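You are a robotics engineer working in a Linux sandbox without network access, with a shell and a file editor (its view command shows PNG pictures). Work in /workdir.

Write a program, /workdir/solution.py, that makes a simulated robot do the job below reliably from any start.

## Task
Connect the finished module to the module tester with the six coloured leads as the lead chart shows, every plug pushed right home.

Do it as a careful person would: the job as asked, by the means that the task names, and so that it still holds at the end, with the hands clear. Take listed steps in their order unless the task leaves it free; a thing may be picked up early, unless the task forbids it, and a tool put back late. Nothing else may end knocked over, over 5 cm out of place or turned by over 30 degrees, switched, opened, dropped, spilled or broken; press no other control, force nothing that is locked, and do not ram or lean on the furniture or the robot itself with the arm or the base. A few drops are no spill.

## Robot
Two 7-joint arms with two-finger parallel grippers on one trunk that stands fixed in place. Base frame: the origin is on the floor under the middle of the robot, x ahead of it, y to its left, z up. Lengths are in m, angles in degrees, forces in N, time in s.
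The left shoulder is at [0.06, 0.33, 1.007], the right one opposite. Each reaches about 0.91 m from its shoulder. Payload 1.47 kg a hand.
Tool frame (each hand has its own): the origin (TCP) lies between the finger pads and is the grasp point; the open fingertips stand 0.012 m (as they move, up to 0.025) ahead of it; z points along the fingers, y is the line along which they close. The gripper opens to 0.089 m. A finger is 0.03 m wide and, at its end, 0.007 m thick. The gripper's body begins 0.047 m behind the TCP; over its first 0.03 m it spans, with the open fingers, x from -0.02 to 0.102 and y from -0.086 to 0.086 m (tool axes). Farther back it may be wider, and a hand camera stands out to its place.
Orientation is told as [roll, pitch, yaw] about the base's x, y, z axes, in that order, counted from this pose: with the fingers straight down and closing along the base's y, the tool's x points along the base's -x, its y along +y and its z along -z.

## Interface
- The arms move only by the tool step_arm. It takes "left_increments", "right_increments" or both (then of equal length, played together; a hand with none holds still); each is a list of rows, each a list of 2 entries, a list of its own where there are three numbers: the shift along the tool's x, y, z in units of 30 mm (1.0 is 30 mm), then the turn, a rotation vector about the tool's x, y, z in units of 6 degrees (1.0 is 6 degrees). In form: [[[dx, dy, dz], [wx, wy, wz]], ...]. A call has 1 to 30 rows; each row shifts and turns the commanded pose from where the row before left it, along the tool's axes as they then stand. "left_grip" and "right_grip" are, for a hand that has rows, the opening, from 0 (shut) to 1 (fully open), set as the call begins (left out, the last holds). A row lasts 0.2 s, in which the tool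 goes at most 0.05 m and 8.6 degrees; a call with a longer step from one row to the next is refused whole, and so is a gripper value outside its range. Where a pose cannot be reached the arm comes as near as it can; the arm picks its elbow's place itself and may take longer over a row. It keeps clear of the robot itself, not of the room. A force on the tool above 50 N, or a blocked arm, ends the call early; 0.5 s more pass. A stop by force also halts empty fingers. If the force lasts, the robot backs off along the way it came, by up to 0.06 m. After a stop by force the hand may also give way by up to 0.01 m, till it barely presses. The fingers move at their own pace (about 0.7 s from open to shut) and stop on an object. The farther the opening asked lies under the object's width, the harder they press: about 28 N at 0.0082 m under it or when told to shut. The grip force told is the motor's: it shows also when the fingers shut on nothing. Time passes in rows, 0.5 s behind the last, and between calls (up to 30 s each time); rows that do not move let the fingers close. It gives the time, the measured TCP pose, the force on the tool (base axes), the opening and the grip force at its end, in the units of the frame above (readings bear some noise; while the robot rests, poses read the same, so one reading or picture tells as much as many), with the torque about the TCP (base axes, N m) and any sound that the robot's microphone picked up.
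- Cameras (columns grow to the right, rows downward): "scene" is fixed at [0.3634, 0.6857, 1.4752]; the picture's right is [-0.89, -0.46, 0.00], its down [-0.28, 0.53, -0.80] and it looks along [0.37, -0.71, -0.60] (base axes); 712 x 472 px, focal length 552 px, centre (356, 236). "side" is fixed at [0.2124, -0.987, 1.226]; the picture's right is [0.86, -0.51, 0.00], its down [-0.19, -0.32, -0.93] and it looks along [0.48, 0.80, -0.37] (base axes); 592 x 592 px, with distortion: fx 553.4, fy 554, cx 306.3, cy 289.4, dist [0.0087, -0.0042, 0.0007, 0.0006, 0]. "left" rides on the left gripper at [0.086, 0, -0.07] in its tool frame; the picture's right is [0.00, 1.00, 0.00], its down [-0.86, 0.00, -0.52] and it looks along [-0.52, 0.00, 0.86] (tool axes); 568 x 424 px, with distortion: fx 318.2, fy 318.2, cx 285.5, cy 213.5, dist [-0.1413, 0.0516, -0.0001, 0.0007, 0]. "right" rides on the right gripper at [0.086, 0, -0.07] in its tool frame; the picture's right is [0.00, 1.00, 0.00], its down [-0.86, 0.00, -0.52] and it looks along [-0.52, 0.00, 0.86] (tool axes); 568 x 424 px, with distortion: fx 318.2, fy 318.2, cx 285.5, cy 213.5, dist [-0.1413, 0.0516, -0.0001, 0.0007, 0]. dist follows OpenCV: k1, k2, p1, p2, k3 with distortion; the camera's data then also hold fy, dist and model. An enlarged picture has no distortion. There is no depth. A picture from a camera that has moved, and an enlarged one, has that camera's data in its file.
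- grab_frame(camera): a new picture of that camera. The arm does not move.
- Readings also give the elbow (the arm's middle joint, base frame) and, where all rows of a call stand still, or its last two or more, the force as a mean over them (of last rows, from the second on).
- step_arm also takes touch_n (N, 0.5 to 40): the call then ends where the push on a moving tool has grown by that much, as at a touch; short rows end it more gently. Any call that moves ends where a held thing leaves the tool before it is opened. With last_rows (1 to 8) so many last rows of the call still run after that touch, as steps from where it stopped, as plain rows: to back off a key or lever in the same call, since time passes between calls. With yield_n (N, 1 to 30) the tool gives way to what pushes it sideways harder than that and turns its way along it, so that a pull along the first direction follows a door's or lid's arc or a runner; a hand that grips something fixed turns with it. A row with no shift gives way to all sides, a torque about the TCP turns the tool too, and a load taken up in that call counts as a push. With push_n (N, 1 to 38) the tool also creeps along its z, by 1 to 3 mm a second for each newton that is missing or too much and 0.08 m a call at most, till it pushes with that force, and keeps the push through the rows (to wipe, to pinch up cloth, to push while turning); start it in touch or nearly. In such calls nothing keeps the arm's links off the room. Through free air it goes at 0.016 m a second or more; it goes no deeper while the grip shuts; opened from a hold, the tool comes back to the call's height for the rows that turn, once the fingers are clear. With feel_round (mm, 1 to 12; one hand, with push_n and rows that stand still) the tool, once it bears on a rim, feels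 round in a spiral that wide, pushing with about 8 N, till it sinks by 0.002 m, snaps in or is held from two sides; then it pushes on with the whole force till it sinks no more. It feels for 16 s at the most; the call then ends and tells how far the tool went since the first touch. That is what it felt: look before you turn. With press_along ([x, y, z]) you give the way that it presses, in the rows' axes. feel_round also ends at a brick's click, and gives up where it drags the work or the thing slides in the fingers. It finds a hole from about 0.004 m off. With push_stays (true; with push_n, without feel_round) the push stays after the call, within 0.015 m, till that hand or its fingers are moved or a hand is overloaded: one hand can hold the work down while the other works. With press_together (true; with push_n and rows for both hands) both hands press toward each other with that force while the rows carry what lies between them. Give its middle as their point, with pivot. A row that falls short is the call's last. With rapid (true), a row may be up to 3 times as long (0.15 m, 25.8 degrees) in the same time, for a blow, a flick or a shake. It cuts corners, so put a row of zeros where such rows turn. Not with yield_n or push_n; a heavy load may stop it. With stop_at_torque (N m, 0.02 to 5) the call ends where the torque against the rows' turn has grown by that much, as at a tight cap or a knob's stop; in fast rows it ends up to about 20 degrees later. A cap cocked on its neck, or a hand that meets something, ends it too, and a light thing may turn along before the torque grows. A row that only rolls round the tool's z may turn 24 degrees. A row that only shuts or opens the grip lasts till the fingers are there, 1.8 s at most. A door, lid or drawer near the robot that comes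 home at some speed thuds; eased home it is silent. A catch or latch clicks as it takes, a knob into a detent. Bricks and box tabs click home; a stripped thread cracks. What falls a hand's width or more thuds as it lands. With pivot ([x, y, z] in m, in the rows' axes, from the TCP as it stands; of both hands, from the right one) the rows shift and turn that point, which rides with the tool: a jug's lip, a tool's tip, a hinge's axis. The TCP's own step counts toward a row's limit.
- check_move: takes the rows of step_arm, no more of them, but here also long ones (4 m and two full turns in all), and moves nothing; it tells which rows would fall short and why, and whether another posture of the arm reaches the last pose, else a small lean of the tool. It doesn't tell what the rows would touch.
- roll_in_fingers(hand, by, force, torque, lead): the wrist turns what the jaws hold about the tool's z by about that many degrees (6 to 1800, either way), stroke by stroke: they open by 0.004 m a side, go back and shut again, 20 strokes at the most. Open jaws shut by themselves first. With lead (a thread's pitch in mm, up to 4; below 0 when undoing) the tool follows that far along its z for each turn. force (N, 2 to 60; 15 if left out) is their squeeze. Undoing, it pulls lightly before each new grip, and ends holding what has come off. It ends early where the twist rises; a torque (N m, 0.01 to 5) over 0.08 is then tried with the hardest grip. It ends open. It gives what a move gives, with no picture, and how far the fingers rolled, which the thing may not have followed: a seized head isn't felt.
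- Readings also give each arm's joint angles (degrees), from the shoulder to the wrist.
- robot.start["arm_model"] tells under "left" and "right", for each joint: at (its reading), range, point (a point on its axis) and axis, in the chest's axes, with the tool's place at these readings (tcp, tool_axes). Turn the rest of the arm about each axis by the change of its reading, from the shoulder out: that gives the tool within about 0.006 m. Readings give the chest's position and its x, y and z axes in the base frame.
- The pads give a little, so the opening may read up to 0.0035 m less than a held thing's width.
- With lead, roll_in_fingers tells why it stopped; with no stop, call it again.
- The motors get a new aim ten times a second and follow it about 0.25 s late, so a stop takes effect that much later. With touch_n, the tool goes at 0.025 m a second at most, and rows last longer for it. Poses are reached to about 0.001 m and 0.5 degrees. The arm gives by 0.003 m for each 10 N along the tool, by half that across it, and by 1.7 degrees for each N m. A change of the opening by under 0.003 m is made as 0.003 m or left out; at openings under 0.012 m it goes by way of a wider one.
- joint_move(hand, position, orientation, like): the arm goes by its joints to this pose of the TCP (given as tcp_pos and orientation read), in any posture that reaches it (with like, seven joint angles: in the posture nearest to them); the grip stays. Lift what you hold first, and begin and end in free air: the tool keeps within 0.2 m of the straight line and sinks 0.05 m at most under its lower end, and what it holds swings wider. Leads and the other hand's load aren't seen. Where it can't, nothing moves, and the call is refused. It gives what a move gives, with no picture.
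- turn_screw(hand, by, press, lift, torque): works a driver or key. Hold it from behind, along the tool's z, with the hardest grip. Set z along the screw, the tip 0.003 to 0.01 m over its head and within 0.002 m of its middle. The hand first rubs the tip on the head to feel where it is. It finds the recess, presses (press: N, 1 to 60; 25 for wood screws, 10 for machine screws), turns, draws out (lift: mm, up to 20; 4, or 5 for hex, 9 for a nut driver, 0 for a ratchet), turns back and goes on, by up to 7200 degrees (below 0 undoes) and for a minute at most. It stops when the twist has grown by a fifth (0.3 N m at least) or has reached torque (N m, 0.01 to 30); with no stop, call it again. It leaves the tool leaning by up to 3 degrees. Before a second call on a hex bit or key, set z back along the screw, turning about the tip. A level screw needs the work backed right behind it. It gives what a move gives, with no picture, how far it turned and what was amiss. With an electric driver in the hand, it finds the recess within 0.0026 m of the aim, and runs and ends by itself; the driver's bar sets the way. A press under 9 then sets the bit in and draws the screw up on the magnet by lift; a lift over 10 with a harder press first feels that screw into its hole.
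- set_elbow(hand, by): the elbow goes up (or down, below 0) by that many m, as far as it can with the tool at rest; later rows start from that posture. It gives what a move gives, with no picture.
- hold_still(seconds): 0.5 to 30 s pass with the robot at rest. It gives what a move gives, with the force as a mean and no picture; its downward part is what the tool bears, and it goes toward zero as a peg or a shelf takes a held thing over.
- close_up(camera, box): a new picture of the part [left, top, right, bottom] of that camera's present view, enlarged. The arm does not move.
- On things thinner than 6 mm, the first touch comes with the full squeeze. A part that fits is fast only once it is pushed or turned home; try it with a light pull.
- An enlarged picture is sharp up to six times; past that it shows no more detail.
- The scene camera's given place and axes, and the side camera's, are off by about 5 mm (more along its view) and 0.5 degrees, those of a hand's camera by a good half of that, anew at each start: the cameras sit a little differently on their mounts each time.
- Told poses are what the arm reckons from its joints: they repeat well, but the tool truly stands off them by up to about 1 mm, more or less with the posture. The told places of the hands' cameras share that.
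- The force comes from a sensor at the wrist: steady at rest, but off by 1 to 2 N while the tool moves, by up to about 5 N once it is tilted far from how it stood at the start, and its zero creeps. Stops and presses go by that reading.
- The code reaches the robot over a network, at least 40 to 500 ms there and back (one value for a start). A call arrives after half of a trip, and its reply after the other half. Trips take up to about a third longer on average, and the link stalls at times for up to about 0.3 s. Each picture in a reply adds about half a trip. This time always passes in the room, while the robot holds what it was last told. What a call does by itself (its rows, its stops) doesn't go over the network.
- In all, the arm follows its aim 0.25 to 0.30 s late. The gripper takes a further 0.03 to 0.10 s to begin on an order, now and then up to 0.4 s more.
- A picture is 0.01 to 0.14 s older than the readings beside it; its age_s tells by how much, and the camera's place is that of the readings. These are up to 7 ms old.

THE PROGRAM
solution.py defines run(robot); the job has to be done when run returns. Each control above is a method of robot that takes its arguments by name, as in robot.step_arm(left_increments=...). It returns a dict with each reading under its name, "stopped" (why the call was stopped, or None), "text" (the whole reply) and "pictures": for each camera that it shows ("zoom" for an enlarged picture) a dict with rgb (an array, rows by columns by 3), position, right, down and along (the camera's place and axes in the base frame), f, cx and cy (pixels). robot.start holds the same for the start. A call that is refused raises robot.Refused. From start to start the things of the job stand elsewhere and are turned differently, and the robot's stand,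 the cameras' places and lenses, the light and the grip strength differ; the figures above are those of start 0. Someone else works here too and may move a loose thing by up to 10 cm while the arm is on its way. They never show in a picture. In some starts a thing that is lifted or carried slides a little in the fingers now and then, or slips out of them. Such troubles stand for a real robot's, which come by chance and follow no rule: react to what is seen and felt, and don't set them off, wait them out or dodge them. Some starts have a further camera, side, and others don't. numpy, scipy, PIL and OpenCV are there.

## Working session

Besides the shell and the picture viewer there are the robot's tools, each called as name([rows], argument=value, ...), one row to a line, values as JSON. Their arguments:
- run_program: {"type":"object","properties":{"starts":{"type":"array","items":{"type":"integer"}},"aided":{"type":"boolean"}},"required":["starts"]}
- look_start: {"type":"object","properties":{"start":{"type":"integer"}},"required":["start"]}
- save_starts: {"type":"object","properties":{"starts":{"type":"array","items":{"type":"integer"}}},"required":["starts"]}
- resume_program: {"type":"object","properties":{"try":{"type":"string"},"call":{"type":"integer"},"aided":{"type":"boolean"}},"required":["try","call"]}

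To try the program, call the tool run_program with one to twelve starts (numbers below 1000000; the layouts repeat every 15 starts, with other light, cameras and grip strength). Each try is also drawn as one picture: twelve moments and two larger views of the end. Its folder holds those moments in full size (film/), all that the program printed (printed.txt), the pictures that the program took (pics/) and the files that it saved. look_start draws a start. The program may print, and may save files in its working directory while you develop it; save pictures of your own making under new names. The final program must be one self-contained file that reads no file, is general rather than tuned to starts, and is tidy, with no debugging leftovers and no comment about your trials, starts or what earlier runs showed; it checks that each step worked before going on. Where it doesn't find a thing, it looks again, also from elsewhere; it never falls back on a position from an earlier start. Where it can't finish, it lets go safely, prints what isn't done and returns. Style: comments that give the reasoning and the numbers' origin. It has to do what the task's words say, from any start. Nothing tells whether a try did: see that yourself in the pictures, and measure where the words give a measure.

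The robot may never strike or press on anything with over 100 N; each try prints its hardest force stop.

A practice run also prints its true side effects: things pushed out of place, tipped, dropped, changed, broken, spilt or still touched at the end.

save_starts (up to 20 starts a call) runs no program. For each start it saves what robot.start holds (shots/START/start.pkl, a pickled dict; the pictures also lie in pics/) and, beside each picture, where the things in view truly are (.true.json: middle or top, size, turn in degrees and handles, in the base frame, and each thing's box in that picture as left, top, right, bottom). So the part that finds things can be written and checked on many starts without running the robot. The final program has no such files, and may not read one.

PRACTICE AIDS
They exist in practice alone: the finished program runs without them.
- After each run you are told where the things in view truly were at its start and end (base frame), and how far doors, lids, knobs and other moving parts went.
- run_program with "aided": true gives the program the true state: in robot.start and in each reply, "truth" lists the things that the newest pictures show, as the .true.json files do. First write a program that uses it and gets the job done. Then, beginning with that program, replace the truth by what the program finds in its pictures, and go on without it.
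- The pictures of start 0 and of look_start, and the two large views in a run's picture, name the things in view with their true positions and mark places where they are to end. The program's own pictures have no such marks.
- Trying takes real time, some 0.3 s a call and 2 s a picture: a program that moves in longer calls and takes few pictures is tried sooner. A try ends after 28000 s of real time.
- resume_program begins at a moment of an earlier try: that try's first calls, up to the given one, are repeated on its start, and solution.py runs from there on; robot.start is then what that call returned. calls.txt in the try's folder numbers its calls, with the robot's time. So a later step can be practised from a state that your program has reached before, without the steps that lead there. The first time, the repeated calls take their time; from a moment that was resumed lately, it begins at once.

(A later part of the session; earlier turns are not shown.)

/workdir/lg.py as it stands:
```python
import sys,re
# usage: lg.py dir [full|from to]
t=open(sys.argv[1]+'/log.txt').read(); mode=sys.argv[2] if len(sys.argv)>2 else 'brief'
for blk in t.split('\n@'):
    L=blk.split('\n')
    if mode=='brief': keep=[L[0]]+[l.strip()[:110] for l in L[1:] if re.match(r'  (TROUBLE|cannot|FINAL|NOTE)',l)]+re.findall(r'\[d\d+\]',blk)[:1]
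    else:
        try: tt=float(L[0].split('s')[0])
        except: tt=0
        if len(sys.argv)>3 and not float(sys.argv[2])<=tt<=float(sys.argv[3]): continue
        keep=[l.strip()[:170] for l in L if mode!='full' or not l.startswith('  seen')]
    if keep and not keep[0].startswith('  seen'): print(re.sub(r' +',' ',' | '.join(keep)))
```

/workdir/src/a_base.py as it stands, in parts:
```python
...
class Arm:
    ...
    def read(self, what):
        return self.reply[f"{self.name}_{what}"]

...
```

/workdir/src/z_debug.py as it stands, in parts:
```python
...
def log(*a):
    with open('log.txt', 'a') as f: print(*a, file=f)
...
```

```bash
cd /workdir && ls runs; for r in runs/016_start6 runs/017_start13; do echo $r; wc -l $r/calls.txt; ls $r/pics | grep -c png; awk '{print $3}' $r/calls.txt | sort | uniq -c | sort -rn | head; python lg.py $r; done; head -20 runs/016_start6/calls.txt; nproc; uptime
```

```text
002_start0
003_start0
004_start0
005_start0
006_start0
006_start11
006_start2
006_start5
006_start8
006_start9
007_start0
007_start1
007_start10
007_start12
007_start13
007_start14
007_start3
007_start4
007_start6
007_start7
008_start1
008_start4
009_start1
009_start2
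009_start4
010_start4
011_start4
012_start4
013_start17
013_start19
014_start19
015_start13
015_start4
015_start6
016_start6
017_start13
runs/016_start6
809 runs/016_start6/calls.txt
164
    809 s
96s black [-0.13 0.076] 59 -> module left rear fwd 4 0 | TROUBLE the black plug needs another grip | [d1]
110s black [-0.082 0.049] -111 -> (array([-0.054, 0.189]), 17, 115) left body back -10 0 | [d2]
162s white [-0.142 -0.071] 85 -> module left rear fwd 4 0 | [d3]
227s white [-0.065 -0.072] -18 -> tester right rear fwd 4 0 | [d7]
286s black [-0.149 0.097] -98 -> (array([-0.099, 0.007]), -21, 34) left body back -10 0 | [d11]
335s black [-0.099 0.007] -28 -> tester left rear fwd 4 0 | NOTE go_to [ 0.664 -0.003 0.866 0.208 4.4 0.1 ] [ 0.665 -0.004 0.904 60.056 0. 0. ] [175.5, -79 | NOTE park (0, 0, 0) [ 0.665 -0.001 0.876 0.768 4.6 -0.399] [175.1, -78.7, -88.6, 60.2, -84.5, 93.9, -123. | NOTE box tester [-0.026 -0.129 0. ] 0.0 | [d12]
448s black [-0.122 0.105] 58 -> module left rear fwd 4 0 | [d17]
516s green [ 0.113 -0.298] 0 -> (array([-0.099, -0.119]), 24, 34) right body back -20 -20 | [d21]
577s green [ 0.029 -0.346] -6 -> tester right rear fwd 4 0 | [d22]
650s green [-0.097 -0.101] 18 -> module left rear fwd 4 0 | [d26]
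720s yellow [0.047 0.324] -1 -> (array([-0.036, 0.07 ]), -24, 14) left rear fwd 4 0 | [d30]
776s yellow [-0.017 0.365] 46 -> module left rear fwd 4 0 | [d31]
840s yellow [-0.041 0.078] 4 -> tester left rear fwd 16 0 | NOTE box tester [-0.013 -0.196 0. ] 0.0 | [d35]
957s blue [0.153 0.359] 37 -> (array([-0.036, 0.077]), -24, 4) left cone back -10 12 | TROUBLE the blue plug was not gripped cleanly | [d40]
994s blue [0.154 0.359] 37 -> (array([-0.036, 0.077]), -24, 4) left cone fwd 10 -12 | TROUBLE the blue plug was not gripped cleanly | [d41]
1019s blue [0.15 0.364] 37 -> (array([-0.036, 0.077]), -24, 4) left cone back -10 12 | TROUBLE the blue plug was not gripped cleanly | [d42]
1057s blue [0.149 0.365] 37 -> (array([-0.036, 0.077]), -24, 4) left cone fwd 10 -12 | TROUBLE the blue plug was not gripped cleanly | [d43]
1080s blue [0.146 0.369] 37 -> (array([-0.046, 0.07 ]), -24, 4) left body back -30 0 | [d44]
1152s blue [0.04 0.355] 82 -> (array([-0.053, 0.35 ]), 24, 31) left body back 0 0 | NOTE heard thud 1201.0 | [d45]
1212s blue [-0.018 0.282] 53 -> (array([-0.068, 0.315]), 24, 31) left body back -30 7 | [d46]
1265s blue [-0.068 0.313] 66 -> module left rear fwd 4 0 | [d47]
1327s blue [-0.045 0.084] 12 -> tester left rear fwd 4 0 | [d51]
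1396s red [ 0.207 -0.409] -35 -> (array([-0.099, -0.014]), 24, 0) right body back -50 -7 | [d55]
1472s red [-0.004 -0.315] -61 -> tester right rear fwd 4 7 | [d56]
1547s red [-0.103 -0.016] 36 -> module left rear fwd 4 0 | TROUBLE the red plug sits badly in the fingers | [d60]
1589s red [-0.126 -0.03 ] 41 -> module left rear fwd 4 0 | [d62]
0s inspect | NOTE box module [ 0.01 -0.283 0. ] 0.0 | NOTE box tester [ 0.076 -0.208 0. ] 0.0 | [d66]
runs/017_start13
714 runs/017_start13/calls.txt
150
    714 s
110s black [-0.108 0.062] -64 -> module right rear fwd 16 0 | [d1]
183s black [-0.159 0.035] -57 -> (array([-0.077, 0.126]), -14, 84) right body back -10 0 | [d5]
238s white [-0.107 -0.098] 63 -> (array([-0.072, -0.028]), 13, 42) right body back -10 0 | [d6]
290s white [-0.07 -0.028] 15 -> module right rear fwd 4 0 | [d7]
357s white [-0.048 -0.12 ] -18 -> tester right rear fwd 4 0 | [d11]
424s black [-0.074 0.125] -17 -> tester right rear fwd 4 0 | [d15]
502s green [ 0.079 -0.287] 3 -> (array([-0.074, 0.084]), 24, 30) right body back -20 -26 | [d19]
572s green [-0.049 -0.232] -52 -> tester right rear fwd 16 0 | [d20]
639s green [-0.073 0.082] 30 -> module right rear fwd 4 0 | [d24]
709s yellow [0.009 0.307] 28 -> (array([-0.052, 0.077]), -24, 14) left body fwd 0 -16 | [d28]
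768s yellow [-0.054 0.336] 41 -> module left rear fwd 4 0 | [d29]
864s yellow [-0.046 0.097] 5 -> (array([-0.051, 0. ]), -16, 28) right cone back -10 0 | TROUBLE the yellow plug needs another grip | [d33]
890s yellow [-0.046 0.095] 10 -> (array([-0.051, 0. ]), -16, 28) right cone fwd 0 0 | [d34]
936s yellow [-0.047 -0.001] -21 -> tester right rear fwd 4 7 | [d35]
1011s blue [0.198 0.397] -2 -> (array([-0.052, 0.077]), -24, 4) left body back -50 0 | [d39]
1088s blue [0.021 0.357] 37 -> module left rear fwd 4 0 | [d40]
1168s blue [-0.046 0.078] -26 -> (array([-0.051, 0. ]), -24, 22) right body fwd -10 20 | TROUBLE the blue plug needs another grip | [d44]
1182s blue [-0.052 0.078] -14 -> (array([-0.051, 0. ]), -24, 23) right cone fwd 0 0 | [d45]
1228s blue [-0.047 -0.002] -31 -> tester right rear fwd 4 7 | [d46]
1301s red [ 0.105 -0.407] 19 -> (array([-0.051, 0. ]), 24, 14) right body back -20 0 | [d50]
1378s red [-0.014 -0.304] -48 -> (array([-0.075, -0.266]), -24, 46) right body back 10 0 | [d51]
1435s red [-0.075 -0.267] -35 -> tester right rear fwd 4 0 | [d52]
1506s red [-0.06 0.008] 47 -> module left rear fwd 4 -7 | [d56]
0s inspect | NOTE box module [-0.095 0.149 0. ] 0.0 | NOTE box tester [-0.001 -0.041 0. ] 0.1 | [d60]
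1 6.1 s joint_move
2 12.2 s joint_move
3 15.2 s step_arm
4 15.3 s grab_frame
5 17.6 s step_arm
6 17.7 s grab_frame
7 19.8 s step_arm
8 19.9 s grab_frame
9 22.0 s step_arm
10 22.1 s grab_frame
11 25.0 s step_arm
12 25.1 s grab_frame
13 27.2 s step_arm
14 27.3 s grab_frame
15 29.2 s step_arm
16 29.3 s grab_frame
17 32.5 s step_arm
18 34.6 s joint_move
19 37.6 s step_arm
20 37.7 s grab_frame
2
 09:32:38 up 10:09,  0 users,  load average: 0.02, 0.03, 0.00
```

```bash
cd /workdir && ls runs/016_start6 | grep -v '^d[0-9]' ; ls runs/016_start6/film; cat runs/016_start6/printed.txt; cat runs/017_start13/printed.txt
```

```text
calls.txt
film
film.png
log.txt
pics
printed.txt
solution.py
00_0s.png
01_50s.png
02_87s.png
03_158s.png
04_254s.png
05_398s.png
06_559s.png
07_769s.png
08_953s.png
09_1188s.png
10_1392s.png
11_1694s.png
Looking again: the black plug needs another grip.
Looking again: the blue plug was not gripped cleanly.
Looking again: the blue plug was not gripped cleanly.
Looking again: the blue plug was not gripped cleanly.
Looking again: the blue plug was not gripped cleanly.
Looking again: the red plug sits badly in the fingers.
All twelve plugs were seen right home.
Looking again: the yellow plug needs another grip.
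Looking again: the blue plug needs another grip.
All twelve plugs were seen right home.
```

View /workdir/runs/016_start6/film.png

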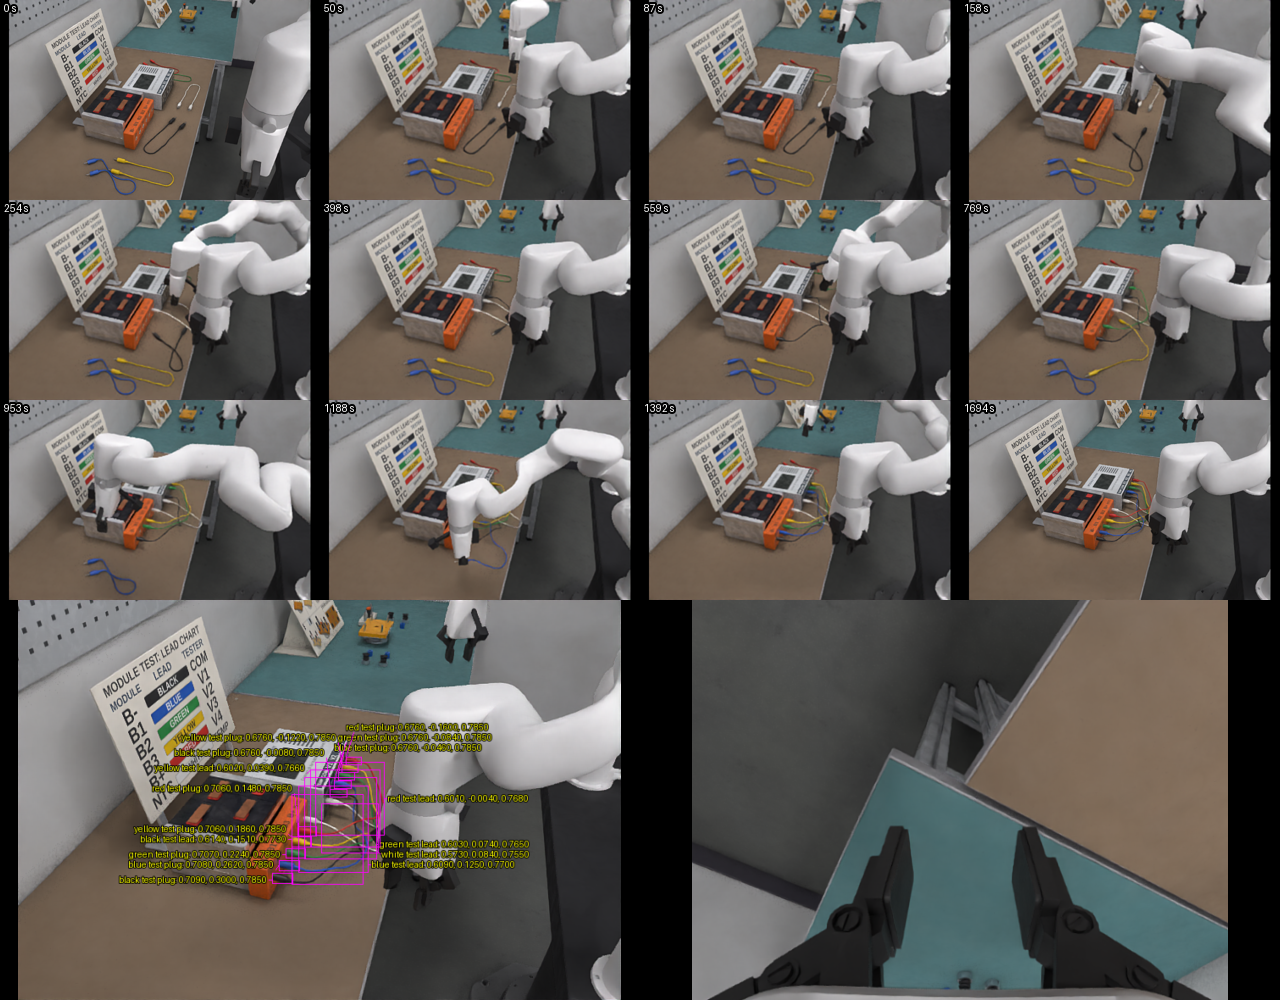

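View /workdir/runs/017_start13/film.png

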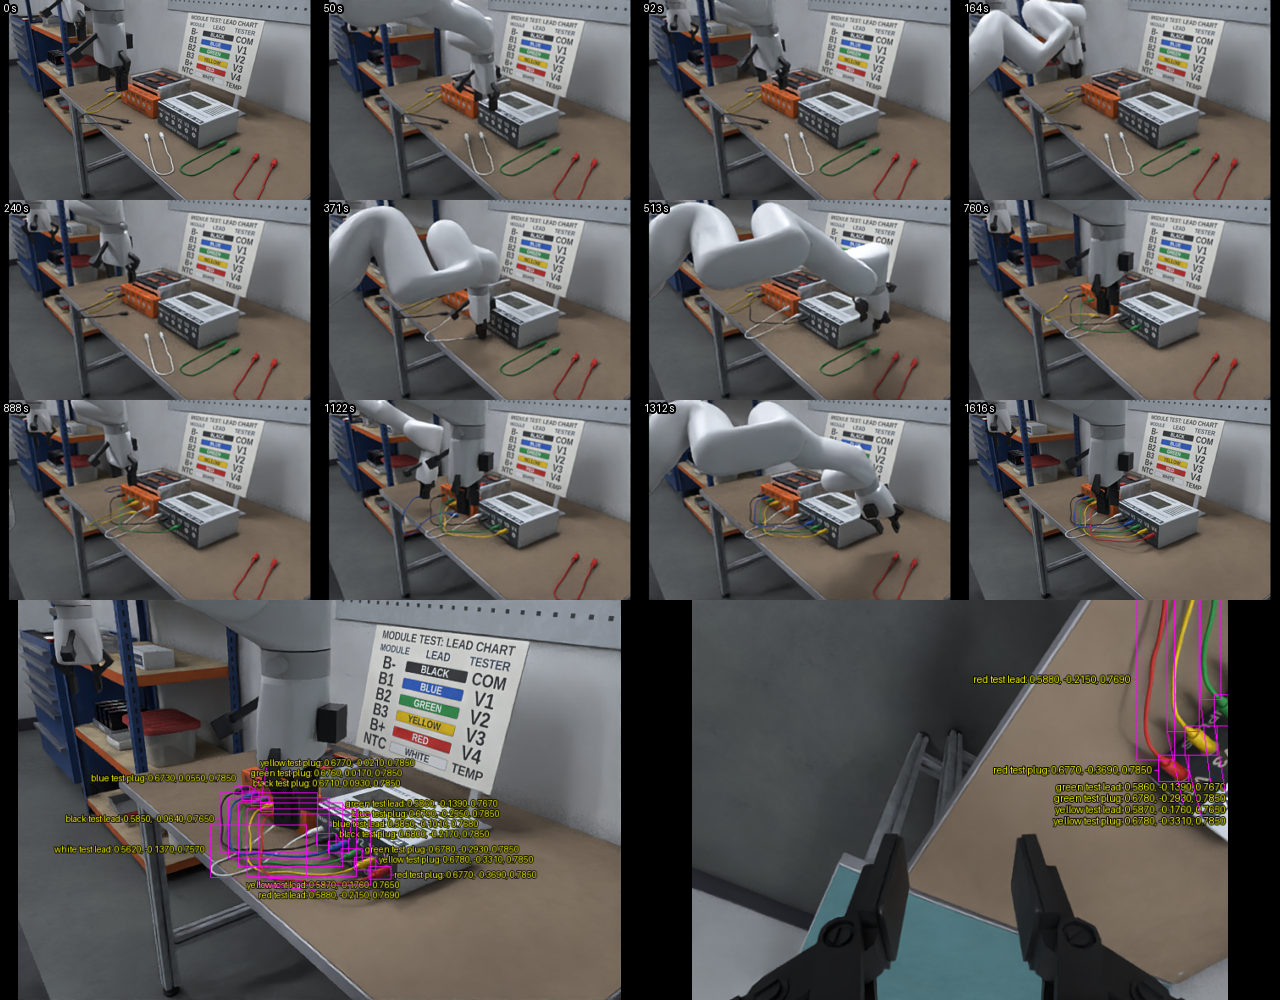

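```bash
cd /workdir && python - <<'E'
import collections
for r in ('016_start6','017_start13'):
    L=[l.split() for l in open(f'runs/{r}/calls.txt')]
    t=0; tot=collections.Counter(); n=collections.Counter()
    for l in L:
        tot[l[3]]+=float(l[1])-t; n[l[3]]+=1; t=float(l[1])
    print(r,{k:(round(v),n[k]) for k,v in tot.items()})
L=[l.split() for l in open(f'runs/017_start13/calls.txt')]
t=0
for l in L:
    if 630<float(l[1])<870: print(l[0],l[1],l[3],round(float(l[1])-t,1),end=' | ')
    t=float(l[1])
E
python lg.py runs/016_start6 all 950 1270
```

```text
016_start6 {'joint_move': (65, 34), 'step_arm': (1568, 538), 'grab_frame': (5, 57), 'check_move': (46, 77), 'close_up': (10, 103)}
017_start13 {'joint_move': (61, 31), 'step_arm': (1457, 468), 'grab_frame': (15, 53), 'check_move': (57, 69), 'close_up': (26, 93)}
286 632.6 step_arm 3.2 | 287 633.8 joint_move 1.2 | 288 638.8 step_arm 5.0 | 289 639.1 grab_frame 0.3 | 290 639.9 check_move 0.8 | 291 640.2 check_move 0.3 | 292 643.4 step_arm 3.2 | 293 643.7 close_up 0.3 | 294 645.9 step_arm 2.2 | 295 646.1 close_up 0.2 | 296 647.4 check_move 1.3 | 297 648.4 step_arm 1.0 | 298 651.6 step_arm 3.2 | 299 653.4 step_arm 1.8 | 300 654.4 step_arm 1.0 | 301 655.6 step_arm 1.2 | 302 663.9 step_arm 8.3 | 303 664.2 close_up 0.3 | 304 668.5 step_arm 4.3 | 305 668.8 close_up 0.3 | 306 671.2 step_arm 2.4 | 307 674.6 step_arm 3.4 | 308 675.9 step_arm 1.3 | 309 677.1 step_arm 1.2 | 310 678.3 step_arm 1.2 | 311 681.1 step_arm 2.8 | 312 683.9 step_arm 2.8 | 313 686.3 step_arm 2.4 | 314 687.5 step_arm 1.2 | 315 689.1 step_arm 1.6 | 316 690.3 step_arm 1.2 | 317 693.3 step_arm 3.0 | 318 693.6 close_up 0.3 | 319 697.8 step_arm 4.2 | 320 699.4 joint_move 1.6 | 321 703.6 step_arm 4.2 | 322 703.9 grab_frame 0.3 | 323 708.7 step_arm 4.8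 | 324 709.0 grab_frame 0.3 | 325 709.9 check_move 0.9 | 326 710.2 check_move 0.3 | 327 715.4 step_arm 5.2 | 328 715.7 close_up 0.3 | 329 717.8 step_arm 2.1 | 330 718.1 close_up 0.3 | 331 719.7 check_move 1.6 | 332 720.9 step_arm 1.2 | 333 724.1 step_arm 3.2 | 334 726.2 step_arm 2.1 | 335 727.2 step_arm 1.0 | 336 728.4 step_arm 1.2 | 337 747.0 step_arm 18.6 | 338 750.0 step_arm 3.0 | 339 752.5 step_arm 2.5 | 340 753.7 step_arm 1.2 | 341 754.9 step_arm 1.2 | 342 759.7 step_arm 4.8 | 343 763.2 joint_move 3.5 | 344 767.8 step_arm 4.6 | 345 768.1 grab_frame 0.3 | 346 768.9 check_move 0.8 | 347 769.2 check_move 0.3 | 348 773.8 step_arm 4.6 | 349 774.0 close_up 0.2 | 350 776.2 step_arm 2.2 | 351 776.5 close_up 0.3 | 352 777.7 check_move 1.2 | 353 779.2 step_arm 1.5 | 354 782.5 step_arm 3.3 | 355 784.2 step_arm 1.7 | 356 785.2 step_arm 1.0 | 357 786.4 step_arm 1.2 | 358 799.7 step_arm 13.3 | 359 800.0 close_up 0.3 | 360 804.3 step_arm 4.3 | 361 804.6 close_up 0.3 | 362 806.9 step_arm 2.3 | 363 825.0 step_arm 18.1 | 364 827.8 step_arm 2.8 | 365 828.8 step_arm 1.0 | 366 830.1 step_arm 1.3 | 367 833.0 step_arm 2.9 | 368 835.7 step_arm 2.7 | 369 838.5 step_arm 2.8 | 370 841.0 step_arm 2.5 | 371 842.6 step_arm 1.6 | 372 844.2 step_arm 1.6 | 373 845.6 step_arm 1.4 | 374 848.6 step_arm 3.0 | 375 848.9 close_up 0.3 | 376 853.1 step_arm 4.2 | 377 854.1 joint_move 1.0 | 378 859.1 step_arm 5.0 | 379 859.4 grab_frame 0.3 | 380 864.5 step_arm 5.1 | 381 864.7 grab_frame 0.2 | 382 865.5 check_move 0.8 | 383 865.8 check_move 0.3 | Traceback (most recent call last):
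  File "/workdir/lg.py", line 10, in <module>
    if len(sys.argv)>3 and not float(sys.argv[2])<=tt<=float(sys.argv[3]): continue
                               ~~~~~^^^^^^^^^^^^^
ValueError: could not convert string to float: 'all'
```

```bash
cd /workdir && awk '/^@957s/,/^@1265s/' runs/016_start6/log.txt | cut -c1-190; cd runs/016_start6; ls d04[0-6]*.jpg; cd ../..; python mont.py v/m.png 4 0.7 runs/016_start6/d04[0-6]*.jpg; cat mont.py at.py
```

```text
@957s blue [0.153 0.359] 37 -> (array([-0.036,  0.077]), -24, 4) left cone back -10 12
  hover 2 q 0.89 moved [ 0.392 -0.71   0.044] 0 rise -1.6 z 7.5 TRUE [1.  0.8 0.4] 1 tilt 90 vs -2
  [d40]
  missed: short 1.6 0.0
  TROUBLE the blue plug was not gripped cleanly
@994s blue [0.154 0.359] 37 -> (array([-0.036,  0.077]), -24, 4) left cone fwd 10 -12
  hover 2 q 0.94 moved [-0.711  6.219  0.722] 0 rise 0.2 z 8.3 TRUE [ 0.4 -0.6  0.6] 0 tilt 90 vs 0
  [d41]
  missed: short 2.3 0.0
  TROUBLE the blue plug was not gripped cleanly
@1019s blue [0.15  0.364] 37 -> (array([-0.036,  0.077]), -24, 4) left cone back -10 12
  hover 2 q 0.88 moved [0.182 1.502 0.071] 0 rise -1.0 z 8.4 TRUE [0.6 0.1 0.6] 1 tilt 90 vs -1
  [d42]
  missed: short 1.3 0.0
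  TROUBLE the blue plug was not gripped cleanly
@1057s blue [0.149 0.365] 37 -> (array([-0.036,  0.077]), -24, 4) left cone fwd 10 -12
  hover 2 q 0.95 moved [ 0.057  5.46  -0.075] 0 rise -0.1 z 8.3 TRUE [ 0.6 -0.3  0.6] 0 tilt 90 vs 0
  [d43]
  missed: short 1.8 0.0
  TROUBLE the blue plug was not gripped cleanly
@1080s blue [0.146 0.369] 37 -> (array([-0.046,  0.07 ]), -24, 4) left body back -30 0
  hover 2 q 0.91 moved [ 1.105  1.862 -0.915] 0 rise -1.8 z 7.4 TRUE [0.4 0.8 1.6] 1 tilt 90 vs -2
  [d44]
  took: short 1.1 0.0149
  laid 0.9 True
  seen blue [0.743 0.424 0.746] 82 1.16 1.0 TRUE [-0.5  0.   1.6] 0 tilt 90 vs -2
@1152s blue [0.04  0.355] 82 -> (array([-0.053,  0.35 ]), 24, 31) left body back 0 0
  hover 2 q 0.85 moved [-0.262 -0.522  1.678] 1 rise 0.8 z 9.0 TRUE [-0.2  0.5 -0.2] -1 tilt 90 vs 1
  [d45]
  took: short 0.1 0.0149
  laid 2.2 True
  NOTE heard thud 1201.0
  seen blue [0.684 0.352 0.747] 53 1.16 1.0 TRUE [0.5 0.1 1.4] 1 tilt 90 vs 0
@1212s blue [-0.018  0.282] 53 -> (array([-0.068,  0.315]), 24, 31) left body back -30 7
  hover 2 q 0.87 moved [0.197 0.02  0.981] 0 rise -0.7 z 8.5 TRUE [0.3 0.1 0.5] 1 tilt 90 vs -1
  [d46]
  took: short -0.1 0.0149
  laid 0.8 True
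  seen blue [0.635 0.383 0.747] 66 1.16 1.0 TRUE [ 0.1 -0.3  1.5] 1 tilt 90 vs -1
@1265s blue [-0.068  0.313] 66 -> module left rear fwd 4 0
d040_hover_blue.jpg
d041_hover_blue.jpg
d042_hover_blue.jpg
d043_hover_blue.jpg
d044_hover_blue.jpg
d045_hover_blue.jpg
d046_hover_blue.jpg
import sys
from PIL import Image
def mont(files,out,cols=3,scale=1.0):
    ims=[Image.open(f).convert('RGB') for f in files]
    if scale!=1: ims=[i.resize((int(i.width*scale),int(i.height*scale)),Image.LANCZOS) for i in ims]
    w=max(i.width for i in ims);h=max(i.height for i in ims)
    W=Image.new('RGB',(w*min(cols,len(ims)),h*((len(ims)+cols-1)//cols)))
    for k,i in enumerate(ims): W.paste(i,((k%cols)*w,(k//cols)*h))
    W.save(out)
if __name__=='__main__':
    mont(sys.argv[4:],sys.argv[1],int(sys.argv[2]),float(sys.argv[3]))
import sys,glob,json,os
from mont import mont
# usage: at.py cols scale dir:t ... : the last whole (not enlarged) picture up to each time; dir alone lists the times
def shots(d):
    calls=[l.split() for l in open(d+'/calls.txt')]
    sh=[(float(c[1]),c[3]) for c in calls if c[3] in('grab_frame','close_up')]
    files=sorted((f for f in glob.glob(d+'/pics/*.png') if not os.path.basename(f).startswith('000')),key=lambda f:int(os.path.basename(f).split('_')[0]))
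    return [(t,f) for (t,k),f in zip(sh,files) if k=='grab_frame']
if __name__=='__main__':
    if len(sys.argv)==2: print([round(t) for t,f in shots(sys.argv[1])]); sys.exit()
    fs=[]
    for a in sys.argv[3:]:
        d,ts=a.split(':')
        for t in ts.split(','): fs.append([f for tt,f in shots('runs/'+d) if tt<=float(t)+.6][-1])
    mont(fs,'v/m.png',int(sys.argv[1]),float(sys.argv[2]))
```

View /workdir/v/m.png

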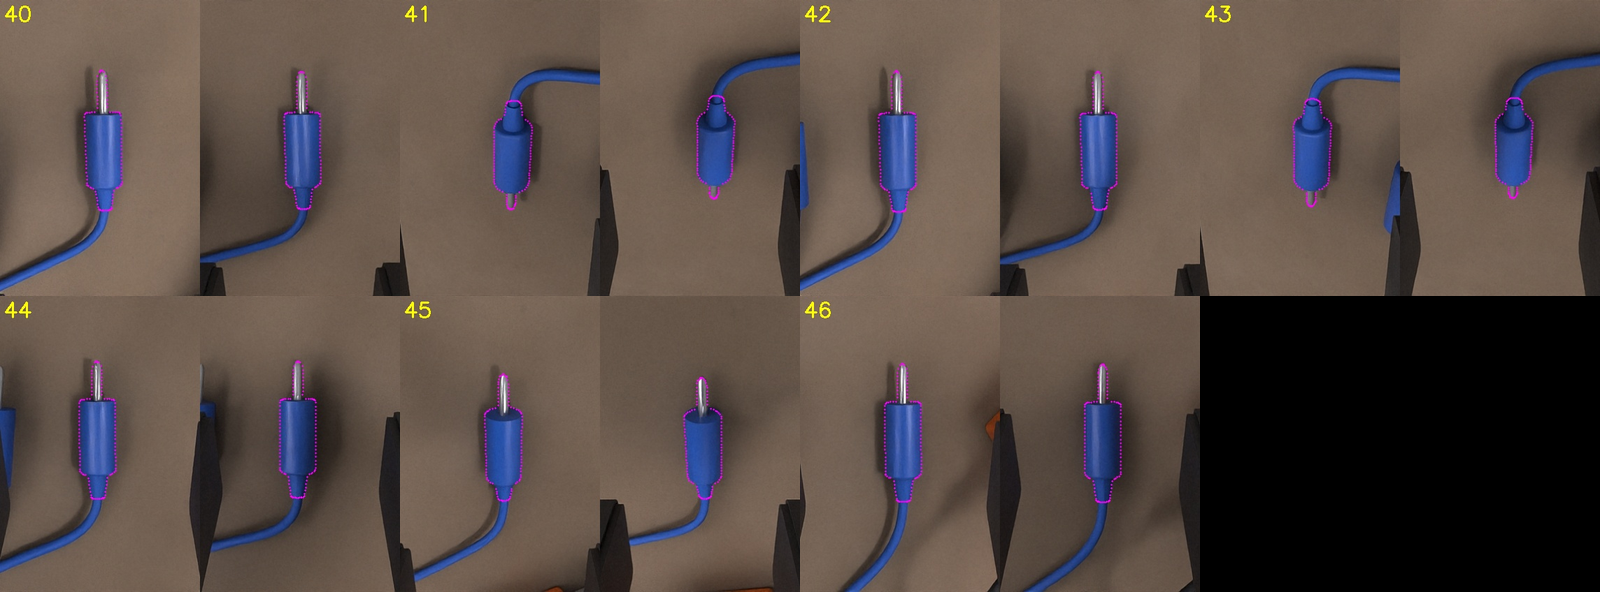

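```bash
cd /workdir && python - <<'E'
import glob,re
for f in sorted(glob.glob('runs/*/log.txt')):
    for blk in open(f).read().split('\n@'):
        L=blk.split('\n')
        if re.search(r' (cone|pin) ',L[0]):
            print(f[5:-8], re.sub(r'\(array.*\) ','',L[0]), [l.strip() for l in L if re.match(r'  (took|missed|TROUBLE|laid)',l)])
E
python at.py runs/016_start6; python at.py 3 0.9 016_start6:957,1080,1146,1152,1207,1212
```

```text
013_start17 1200s yellow [0.613 0.192] 34 -> [0.572 0.152] left cone back -10 0 ['took: short 2.3 0.005', 'laid 56.6 True', 'TROUBLE the yellow plug did not get there (stopped in row 3 (left hand): the held thing left the tool; the commanded pose is now the measured one)']
013_start17 1630s blue [0.668 0.231] -148 -> [0.57  0.228] left cone back -10 -16 ['TROUBLE the blue plug needs another grip']
013_start17 1638s blue [0.669 0.231] 35 -> [0.57  0.228] left pin fwd -10 -16 ['took: short -0.2 0.004', 'laid 1.0 True']
013_start19 930s yellow [0.63  0.209] 36 -> [0.594 0.054] left cone back -10 0 ['took: short 3.5 0.0059', 'laid 59.9 True', "TROUBLE the yellow plug did not get there (stopped in row 11 (left hand): the force on the tool changed by as much as was asked; the commanded pose now lies on the row's line, as far along as the tool got)"]
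013_start19 977s yellow [0.616 0.226] 10 -> [0.594 0.054] left cone back -10 0 ['took: short -1.0 0.0077', 'laid 4.3 True']
015_start13 1053s yellow [-0.05   0.085] -1 -> right cone back -10 0 ['took: short -0.7 0.0077', 'laid 1.1 True']
015_start13 1517s red [ 0.105 -0.406] 19 -> right cone back -10 0 ['took: short 0.6 0.0071', 'laid 0.2 True']
015_start4 606s green [-0.038 -0.251] -60 -> right cone back -10 -23 ['missed: short 1.3 0.0023', 'TROUBLE the green plug was not gripped cleanly']
015_start4 643s green [-0.039 -0.251] -60 -> right cone fwd 10 20 ['missed: short 0.4 0.0029', 'TROUBLE the green plug was not gripped cleanly']
015_start4 669s green [-0.038 -0.251] -60 -> right pin fwd 10 29 ['missed: short -0.2 0.0', 'TROUBLE the green plug was not gripped cleanly']
015_start4 696s green [-0.038 -0.251] -61 -> right cone back -10 -20 ['missed: short 0.1 0.0', 'TROUBLE the green plug was not gripped cleanly']
015_start4 733s green [-0.039 -0.251] -48 -> right cone fwd 10 12 ['missed: short 0.8 0.0029', 'TROUBLE the green plug was not gripped cleanly']
015_start4 758s green [-0.038 -0.251] -52 -> right pin fwd -10 20 ['missed: short 0.4 0.0', 'TROUBLE the green plug was not gripped cleanly', 'TROUBLE no plug of the green lead can be taken']
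015_start4 812s green [-0.038 -0.25 ] -52 -> right cone fwd 10 12 ['missed: short -0.4 0.0', 'TROUBLE the green plug was not gripped cleanly']
015_start4 837s green [-0.039 -0.25 ] -51 -> right cone back -10 -20 ['missed: short -0.2 0.0', 'TROUBLE the green plug was not gripped cleanly']
015_start4 873s green [-0.042 -0.253] -53 -> right pin back -10 -29 ['took: short 0.5 0.0036', 'TROUBLE the green plug did not get there (stopped in row 3 (right hand): the held thing left the tool; the commanded pose is now the measured one)']
015_start4 1411s blue [0.04  0.386] 31 -> left cone back -10 0 ['took: short 0.2 0.0075', 'laid 4.6 True']
015_start6 123s black [-0.081  0.049] -111 -> left cone back -10 0 ['took: short -0.9 0.0077', 'laid 5.1 True']
015_start6 683s green [ 0.    -0.277] -52 -> right pin back -10 -20 ['took: short 0.6 0.004', 'laid 0.1 True']
015_start6 1223s blue [0.154 0.36 ] 37 -> left cone back -10 12 ['missed: short 1.4 0.0', 'TROUBLE the blue plug was not gripped cleanly']
015_start6 1260s blue [0.154 0.359] 38 -> left cone fwd 10 -16 ['missed: short 3.4 0.0', 'TROUBLE the blue plug was not gripped cleanly']
015_start6 1284s blue [0.151 0.363] 37 -> left cone back -10 12 ['missed: short 2.0 0.0', 'TROUBLE the blue plug was not gripped cleanly']
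015_start6 1319s blue [0.15  0.361] 36 -> left cone fwd 10 -12 ['missed: short 3.1 0.0', 'TROUBLE the blue plug was not gripped cleanly']
015_start6 1720s blue [-0.077 -0.076] -25 -> right cone back -10 0 ['missed: short 13.4 0.0121', 'TROUBLE the blue plug was not gripped cleanly']
015_start6 1774s blue [-0.08  -0.074] -24 -> right cone fwd 0 0 ['missed: short 14.1 0.0124', 'TROUBLE the blue plug was not gripped cleanly']
015_start6 1795s blue [-0.079 -0.073] -24 -> right cone back -10 0 ['missed: short 11.8 0.0115', 'TROUBLE the blue plug was not gripped cleanly']
015_start6 1887s blue [-0.075 -0.079] -39 -> right cone fwd 0 0 ['missed: short 7.6 0.0121', 'TROUBLE the blue plug was not gripped cleanly', 'TROUBLE no plug of the blue lead can be taken']
015_start6 1913s blue [-0.07  -0.083] -42 -> right cone back -10 0 ['TROUBLE the blue plug is not where it was seen', 'TROUBLE a plug of the blue lead was not found']
015_start6 3112s white [-0.069  0.021] -125 -> left cone back -10 -16 ['TROUBLE the white plug is not where it was seen']
015_start6 3217s black [ 0.029 -0.272] 11 -> right cone back -10 -26 ['TROUBLE the black plug is not where it was seen']
015_start6 3279s black [-0.029 -0.185] -78 -> right cone fwd 10 29 ['TROUBLE the black plug is not where it was seen', 'TROUBLE no plug of the black lead can be taken']
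015_start6 3400s black [ 0.023 -0.306] -165 -> right pin fwd 0 0 ['TROUBLE the black plug is not where it was seen']
015_start6 3426s black [ 0.046 -0.305] -9 -> right pin back -10 -12 ['TROUBLE the black plug is not where it was seen']
015_start6 3462s black [ 0.074 -0.284] 20 -> right cone back -10 -16 ['TROUBLE the right arm did not get there (stopped in row 3 (right hand): the force on the tool passed its limit at 50 N (the readings are from after the stop); the commanded pose is now the measured one)']
015_start6 3496s black [ 0.074 -0.284] 20 -> right cone fwd 10 16 ['TROUBLE the right arm did not get there (out of reach)']
015_start6 3589s black [ 0.074 -0.284] 20 -> right cone back -10 -16 ['TROUBLE the right arm did not get there (stopped in row 24 (right hand): the force on the tool passed its limit at 50 N (the readings are from after the stop); the commanded pose is now the measured one)']
015_start6 3622s black [ 0.074 -0.284] 20 -> right cone fwd 10 16 ['TROUBLE the right arm did not get there (out of reach)', 'TROUBLE no plug of the black lead can be taken']
015_start6 3704s red [-0.105 -0.151] 6 -> right cone back 0 0 ['took: short 2.4 0.0077', 'laid -0.8 True', 'TROUBLE no plug of the green lead can be taken']
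015_start6 3888s yellow [-0.015 -0.26 ] -183 -> right pin fwd 0 -29 ['TROUBLE the yellow plug is not where it was seen']
015_start6 3916s yellow [-0.032 -0.245] -80 -> right cone back -10 -26 ['TROUBLE the yellow plug is not where it was seen']
015_start6 3961s yellow [-0.008 -0.272] 178 -> right pin fwd 0 -26 ['TROUBLE the yellow plug is not where it was seen', 'TROUBLE no plug of the yellow lead can be taken']
015_start6 4015s yellow [-0.007 -0.272] 176 -> right pin fwd 0 -26 ['TROUBLE the yellow plug is not where it was seen']
015_start6 4050s yellow [-0.006 -0.272] 178 -> right pin fwd 0 -26 ['TROUBLE the yellow plug is not where it was seen', 'TROUBLE no plug of the yellow lead can be taken']
015_start6 5295s black [ 0.074 -0.282] 20 -> right cone back -10 -16 ['TROUBLE the right arm did not get there (out of reach)']
015_start6 5335s black [ 0.074 -0.282] 20 -> right cone fwd 10 16 ['TROUBLE the right arm did not get there (out of reach)']
015_start6 5370s black [ 0.074 -0.282] 20 -> right cone back -10 -16 ['TROUBLE the right arm did not get there (out of reach)']
015_start6 5410s black [ 0.074 -0.282] 20 -> right cone fwd 10 16 ['TROUBLE the right arm did not get there (out of reach)']
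015_start6 5486s black [ 0.071 -0.281] 21 -> right cone back -10 -16 ['TROUBLE the right arm did not get there (stopped in row 3 (right hand): the force on the tool passed its limit at 53 N (the readings are from after the stop); the commanded pose is now the measured one)']
015_start6 5517s black [ 0.071 -0.281] 21 -> right cone fwd 10 16 ['TROUBLE the right arm did not get there (stopped in row 21 (right hand): the force on the tool passed its limit at 50 N (the readings are from after the stop); the commanded pose is now the measured one)']
015_start6 5538s black [ 0.071 -0.281] 21 -> right cone back -10 -16 ['TROUBLE the right arm did not get there (out of reach)']
015_start6 5579s black [ 0.071 -0.281] 21 -> right cone fwd 10 16 ['TROUBLE the right arm did not get there (out of reach)', 'TROUBLE no plug of the black lead can be taken']
015_start6 5675s yellow [-0.022  0.086] 53 -> left cone back -10 20 ['TROUBLE the yellow plug is not where it was seen']
015_start6 5789s yellow [-0.008 -0.268] -183 -> right pin fwd 0 -29 ['TROUBLE the yellow plug is not where it was seen']
015_start6 5823s yellow [-0.009 -0.268] 175 -> right pin fwd 0 -29 ['TROUBLE the yellow plug is not where it was seen']
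015_start6 5937s yellow [-0.025  0.116] 59 -> left cone back 0 7 ['TROUBLE the yellow plug is not where it was seen']
015_start6 6064s yellow [-0.005 -0.274] 177 -> right cone fwd 0 -29 ['TROUBLE the right arm did not get there (out of reach)']
015_start6 6137s yellow [-0.005 -0.274] 177 -> right cone fwd 0 -29 ['TROUBLE the yellow plug is not where it was seen']
015_start6 6177s yellow [-0.029 -0.229] -80 -> right cone back -10 -29 ['TROUBLE the yellow plug is not where it was seen']
015_start6 6216s yellow [-0.043 -0.18 ] 104 -> right pin back -10 23 ['TROUBLE the yellow plug is not where it was seen', 'TROUBLE no plug of the yellow lead can be taken']
015_start6 6260s yellow [-0.01  -0.267] 177 -> right pin fwd 0 -29 ['TROUBLE the yellow plug is not where it was seen']
015_start6 6296s yellow [-0.01  -0.267] 176 -> right pin fwd 0 -29 ['TROUBLE the yellow plug is not where it was seen', 'TROUBLE no plug of the yellow lead can be taken']
015_start6 6650s blue [-0.068 -0.088] -61 -> right cone back -10 0 ['TROUBLE the blue plug is not where it was seen']
015_start6 6735s blue [-0.068 -0.089] -61 -> right cone fwd 0 0 ['TROUBLE the blue plug is not where it was seen', 'TROUBLE a plug of the blue lead was not found']
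015_start6 7202s blue [-0.069 -0.088] -60 -> right cone back -10 0 ['TROUBLE the blue plug is not where it was seen']
015_start6 7288s blue [-0.069 -0.087] -59 -> right cone fwd 0 0 ['TROUBLE the blue plug is not where it was seen']
015_start6 7366s blue [-0.068 -0.089] -61 -> right pin back -10 -16 ['TROUBLE the blue plug is not where it was seen', 'TROUBLE a plug of the blue lead was not found']
015_start6 8001s red [-0.066 -0.226] -2 -> right cone fwd -10 26 ['TROUBLE the red plug is not where it was seen']
015_start6 8055s red [-0.056 -0.225] -7 -> right cone fwd -10 26 ['TROUBLE the red plug is not where it was seen']
015_start6 8070s red [-0.067 -0.227] -3 -> right pin fwd 10 16 ['TROUBLE the red plug is not where it was seen']
016_start6 957s blue [0.153 0.359] 37 -> left cone back -10 12 ['missed: short 1.6 0.0', 'TROUBLE the blue plug was not gripped cleanly']
016_start6 994s blue [0.154 0.359] 37 -> left cone fwd 10 -12 ['missed: short 2.3 0.0', 'TROUBLE the blue plug was not gripped cleanly']
016_start6 1019s blue [0.15  0.364] 37 -> left cone back -10 12 ['missed: short 1.3 0.0', 'TROUBLE the blue plug was not gripped cleanly']
016_start6 1057s blue [0.149 0.365] 37 -> left cone fwd 10 -12 ['missed: short 1.8 0.0', 'TROUBLE the blue plug was not gripped cleanly']
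017_start13 864s yellow [-0.046  0.097] 5 -> right cone back -10 0 ['TROUBLE the yellow plug needs another grip']
017_start13 890s yellow [-0.046  0.095] 10 -> right cone fwd 0 0 ['took: short -0.7 0.0077', 'laid 0.9 True']
017_start13 1182s blue [-0.052  0.078] -14 -> right cone fwd 0 0 ['took: short -1.1 0.0071', 'laid 1.5 True']
[15, 18, 20, 22, 25, 27, 29, 38, 40, 42, 44, 47, 50, 52, 62, 66, 69, 75, 87, 90, 110, 158, 162, 227, 283, 287, 335, 402, 448, 512, 517, 577, 644, 716, 720, 776, 840, 908, 953, 957, 994, 1019, 1057, 1081, 1148, 1152, 1208, 1212, 1265, 1327, 1392, 1396, 1472, 1547, 1589, 1654, 1676]
```

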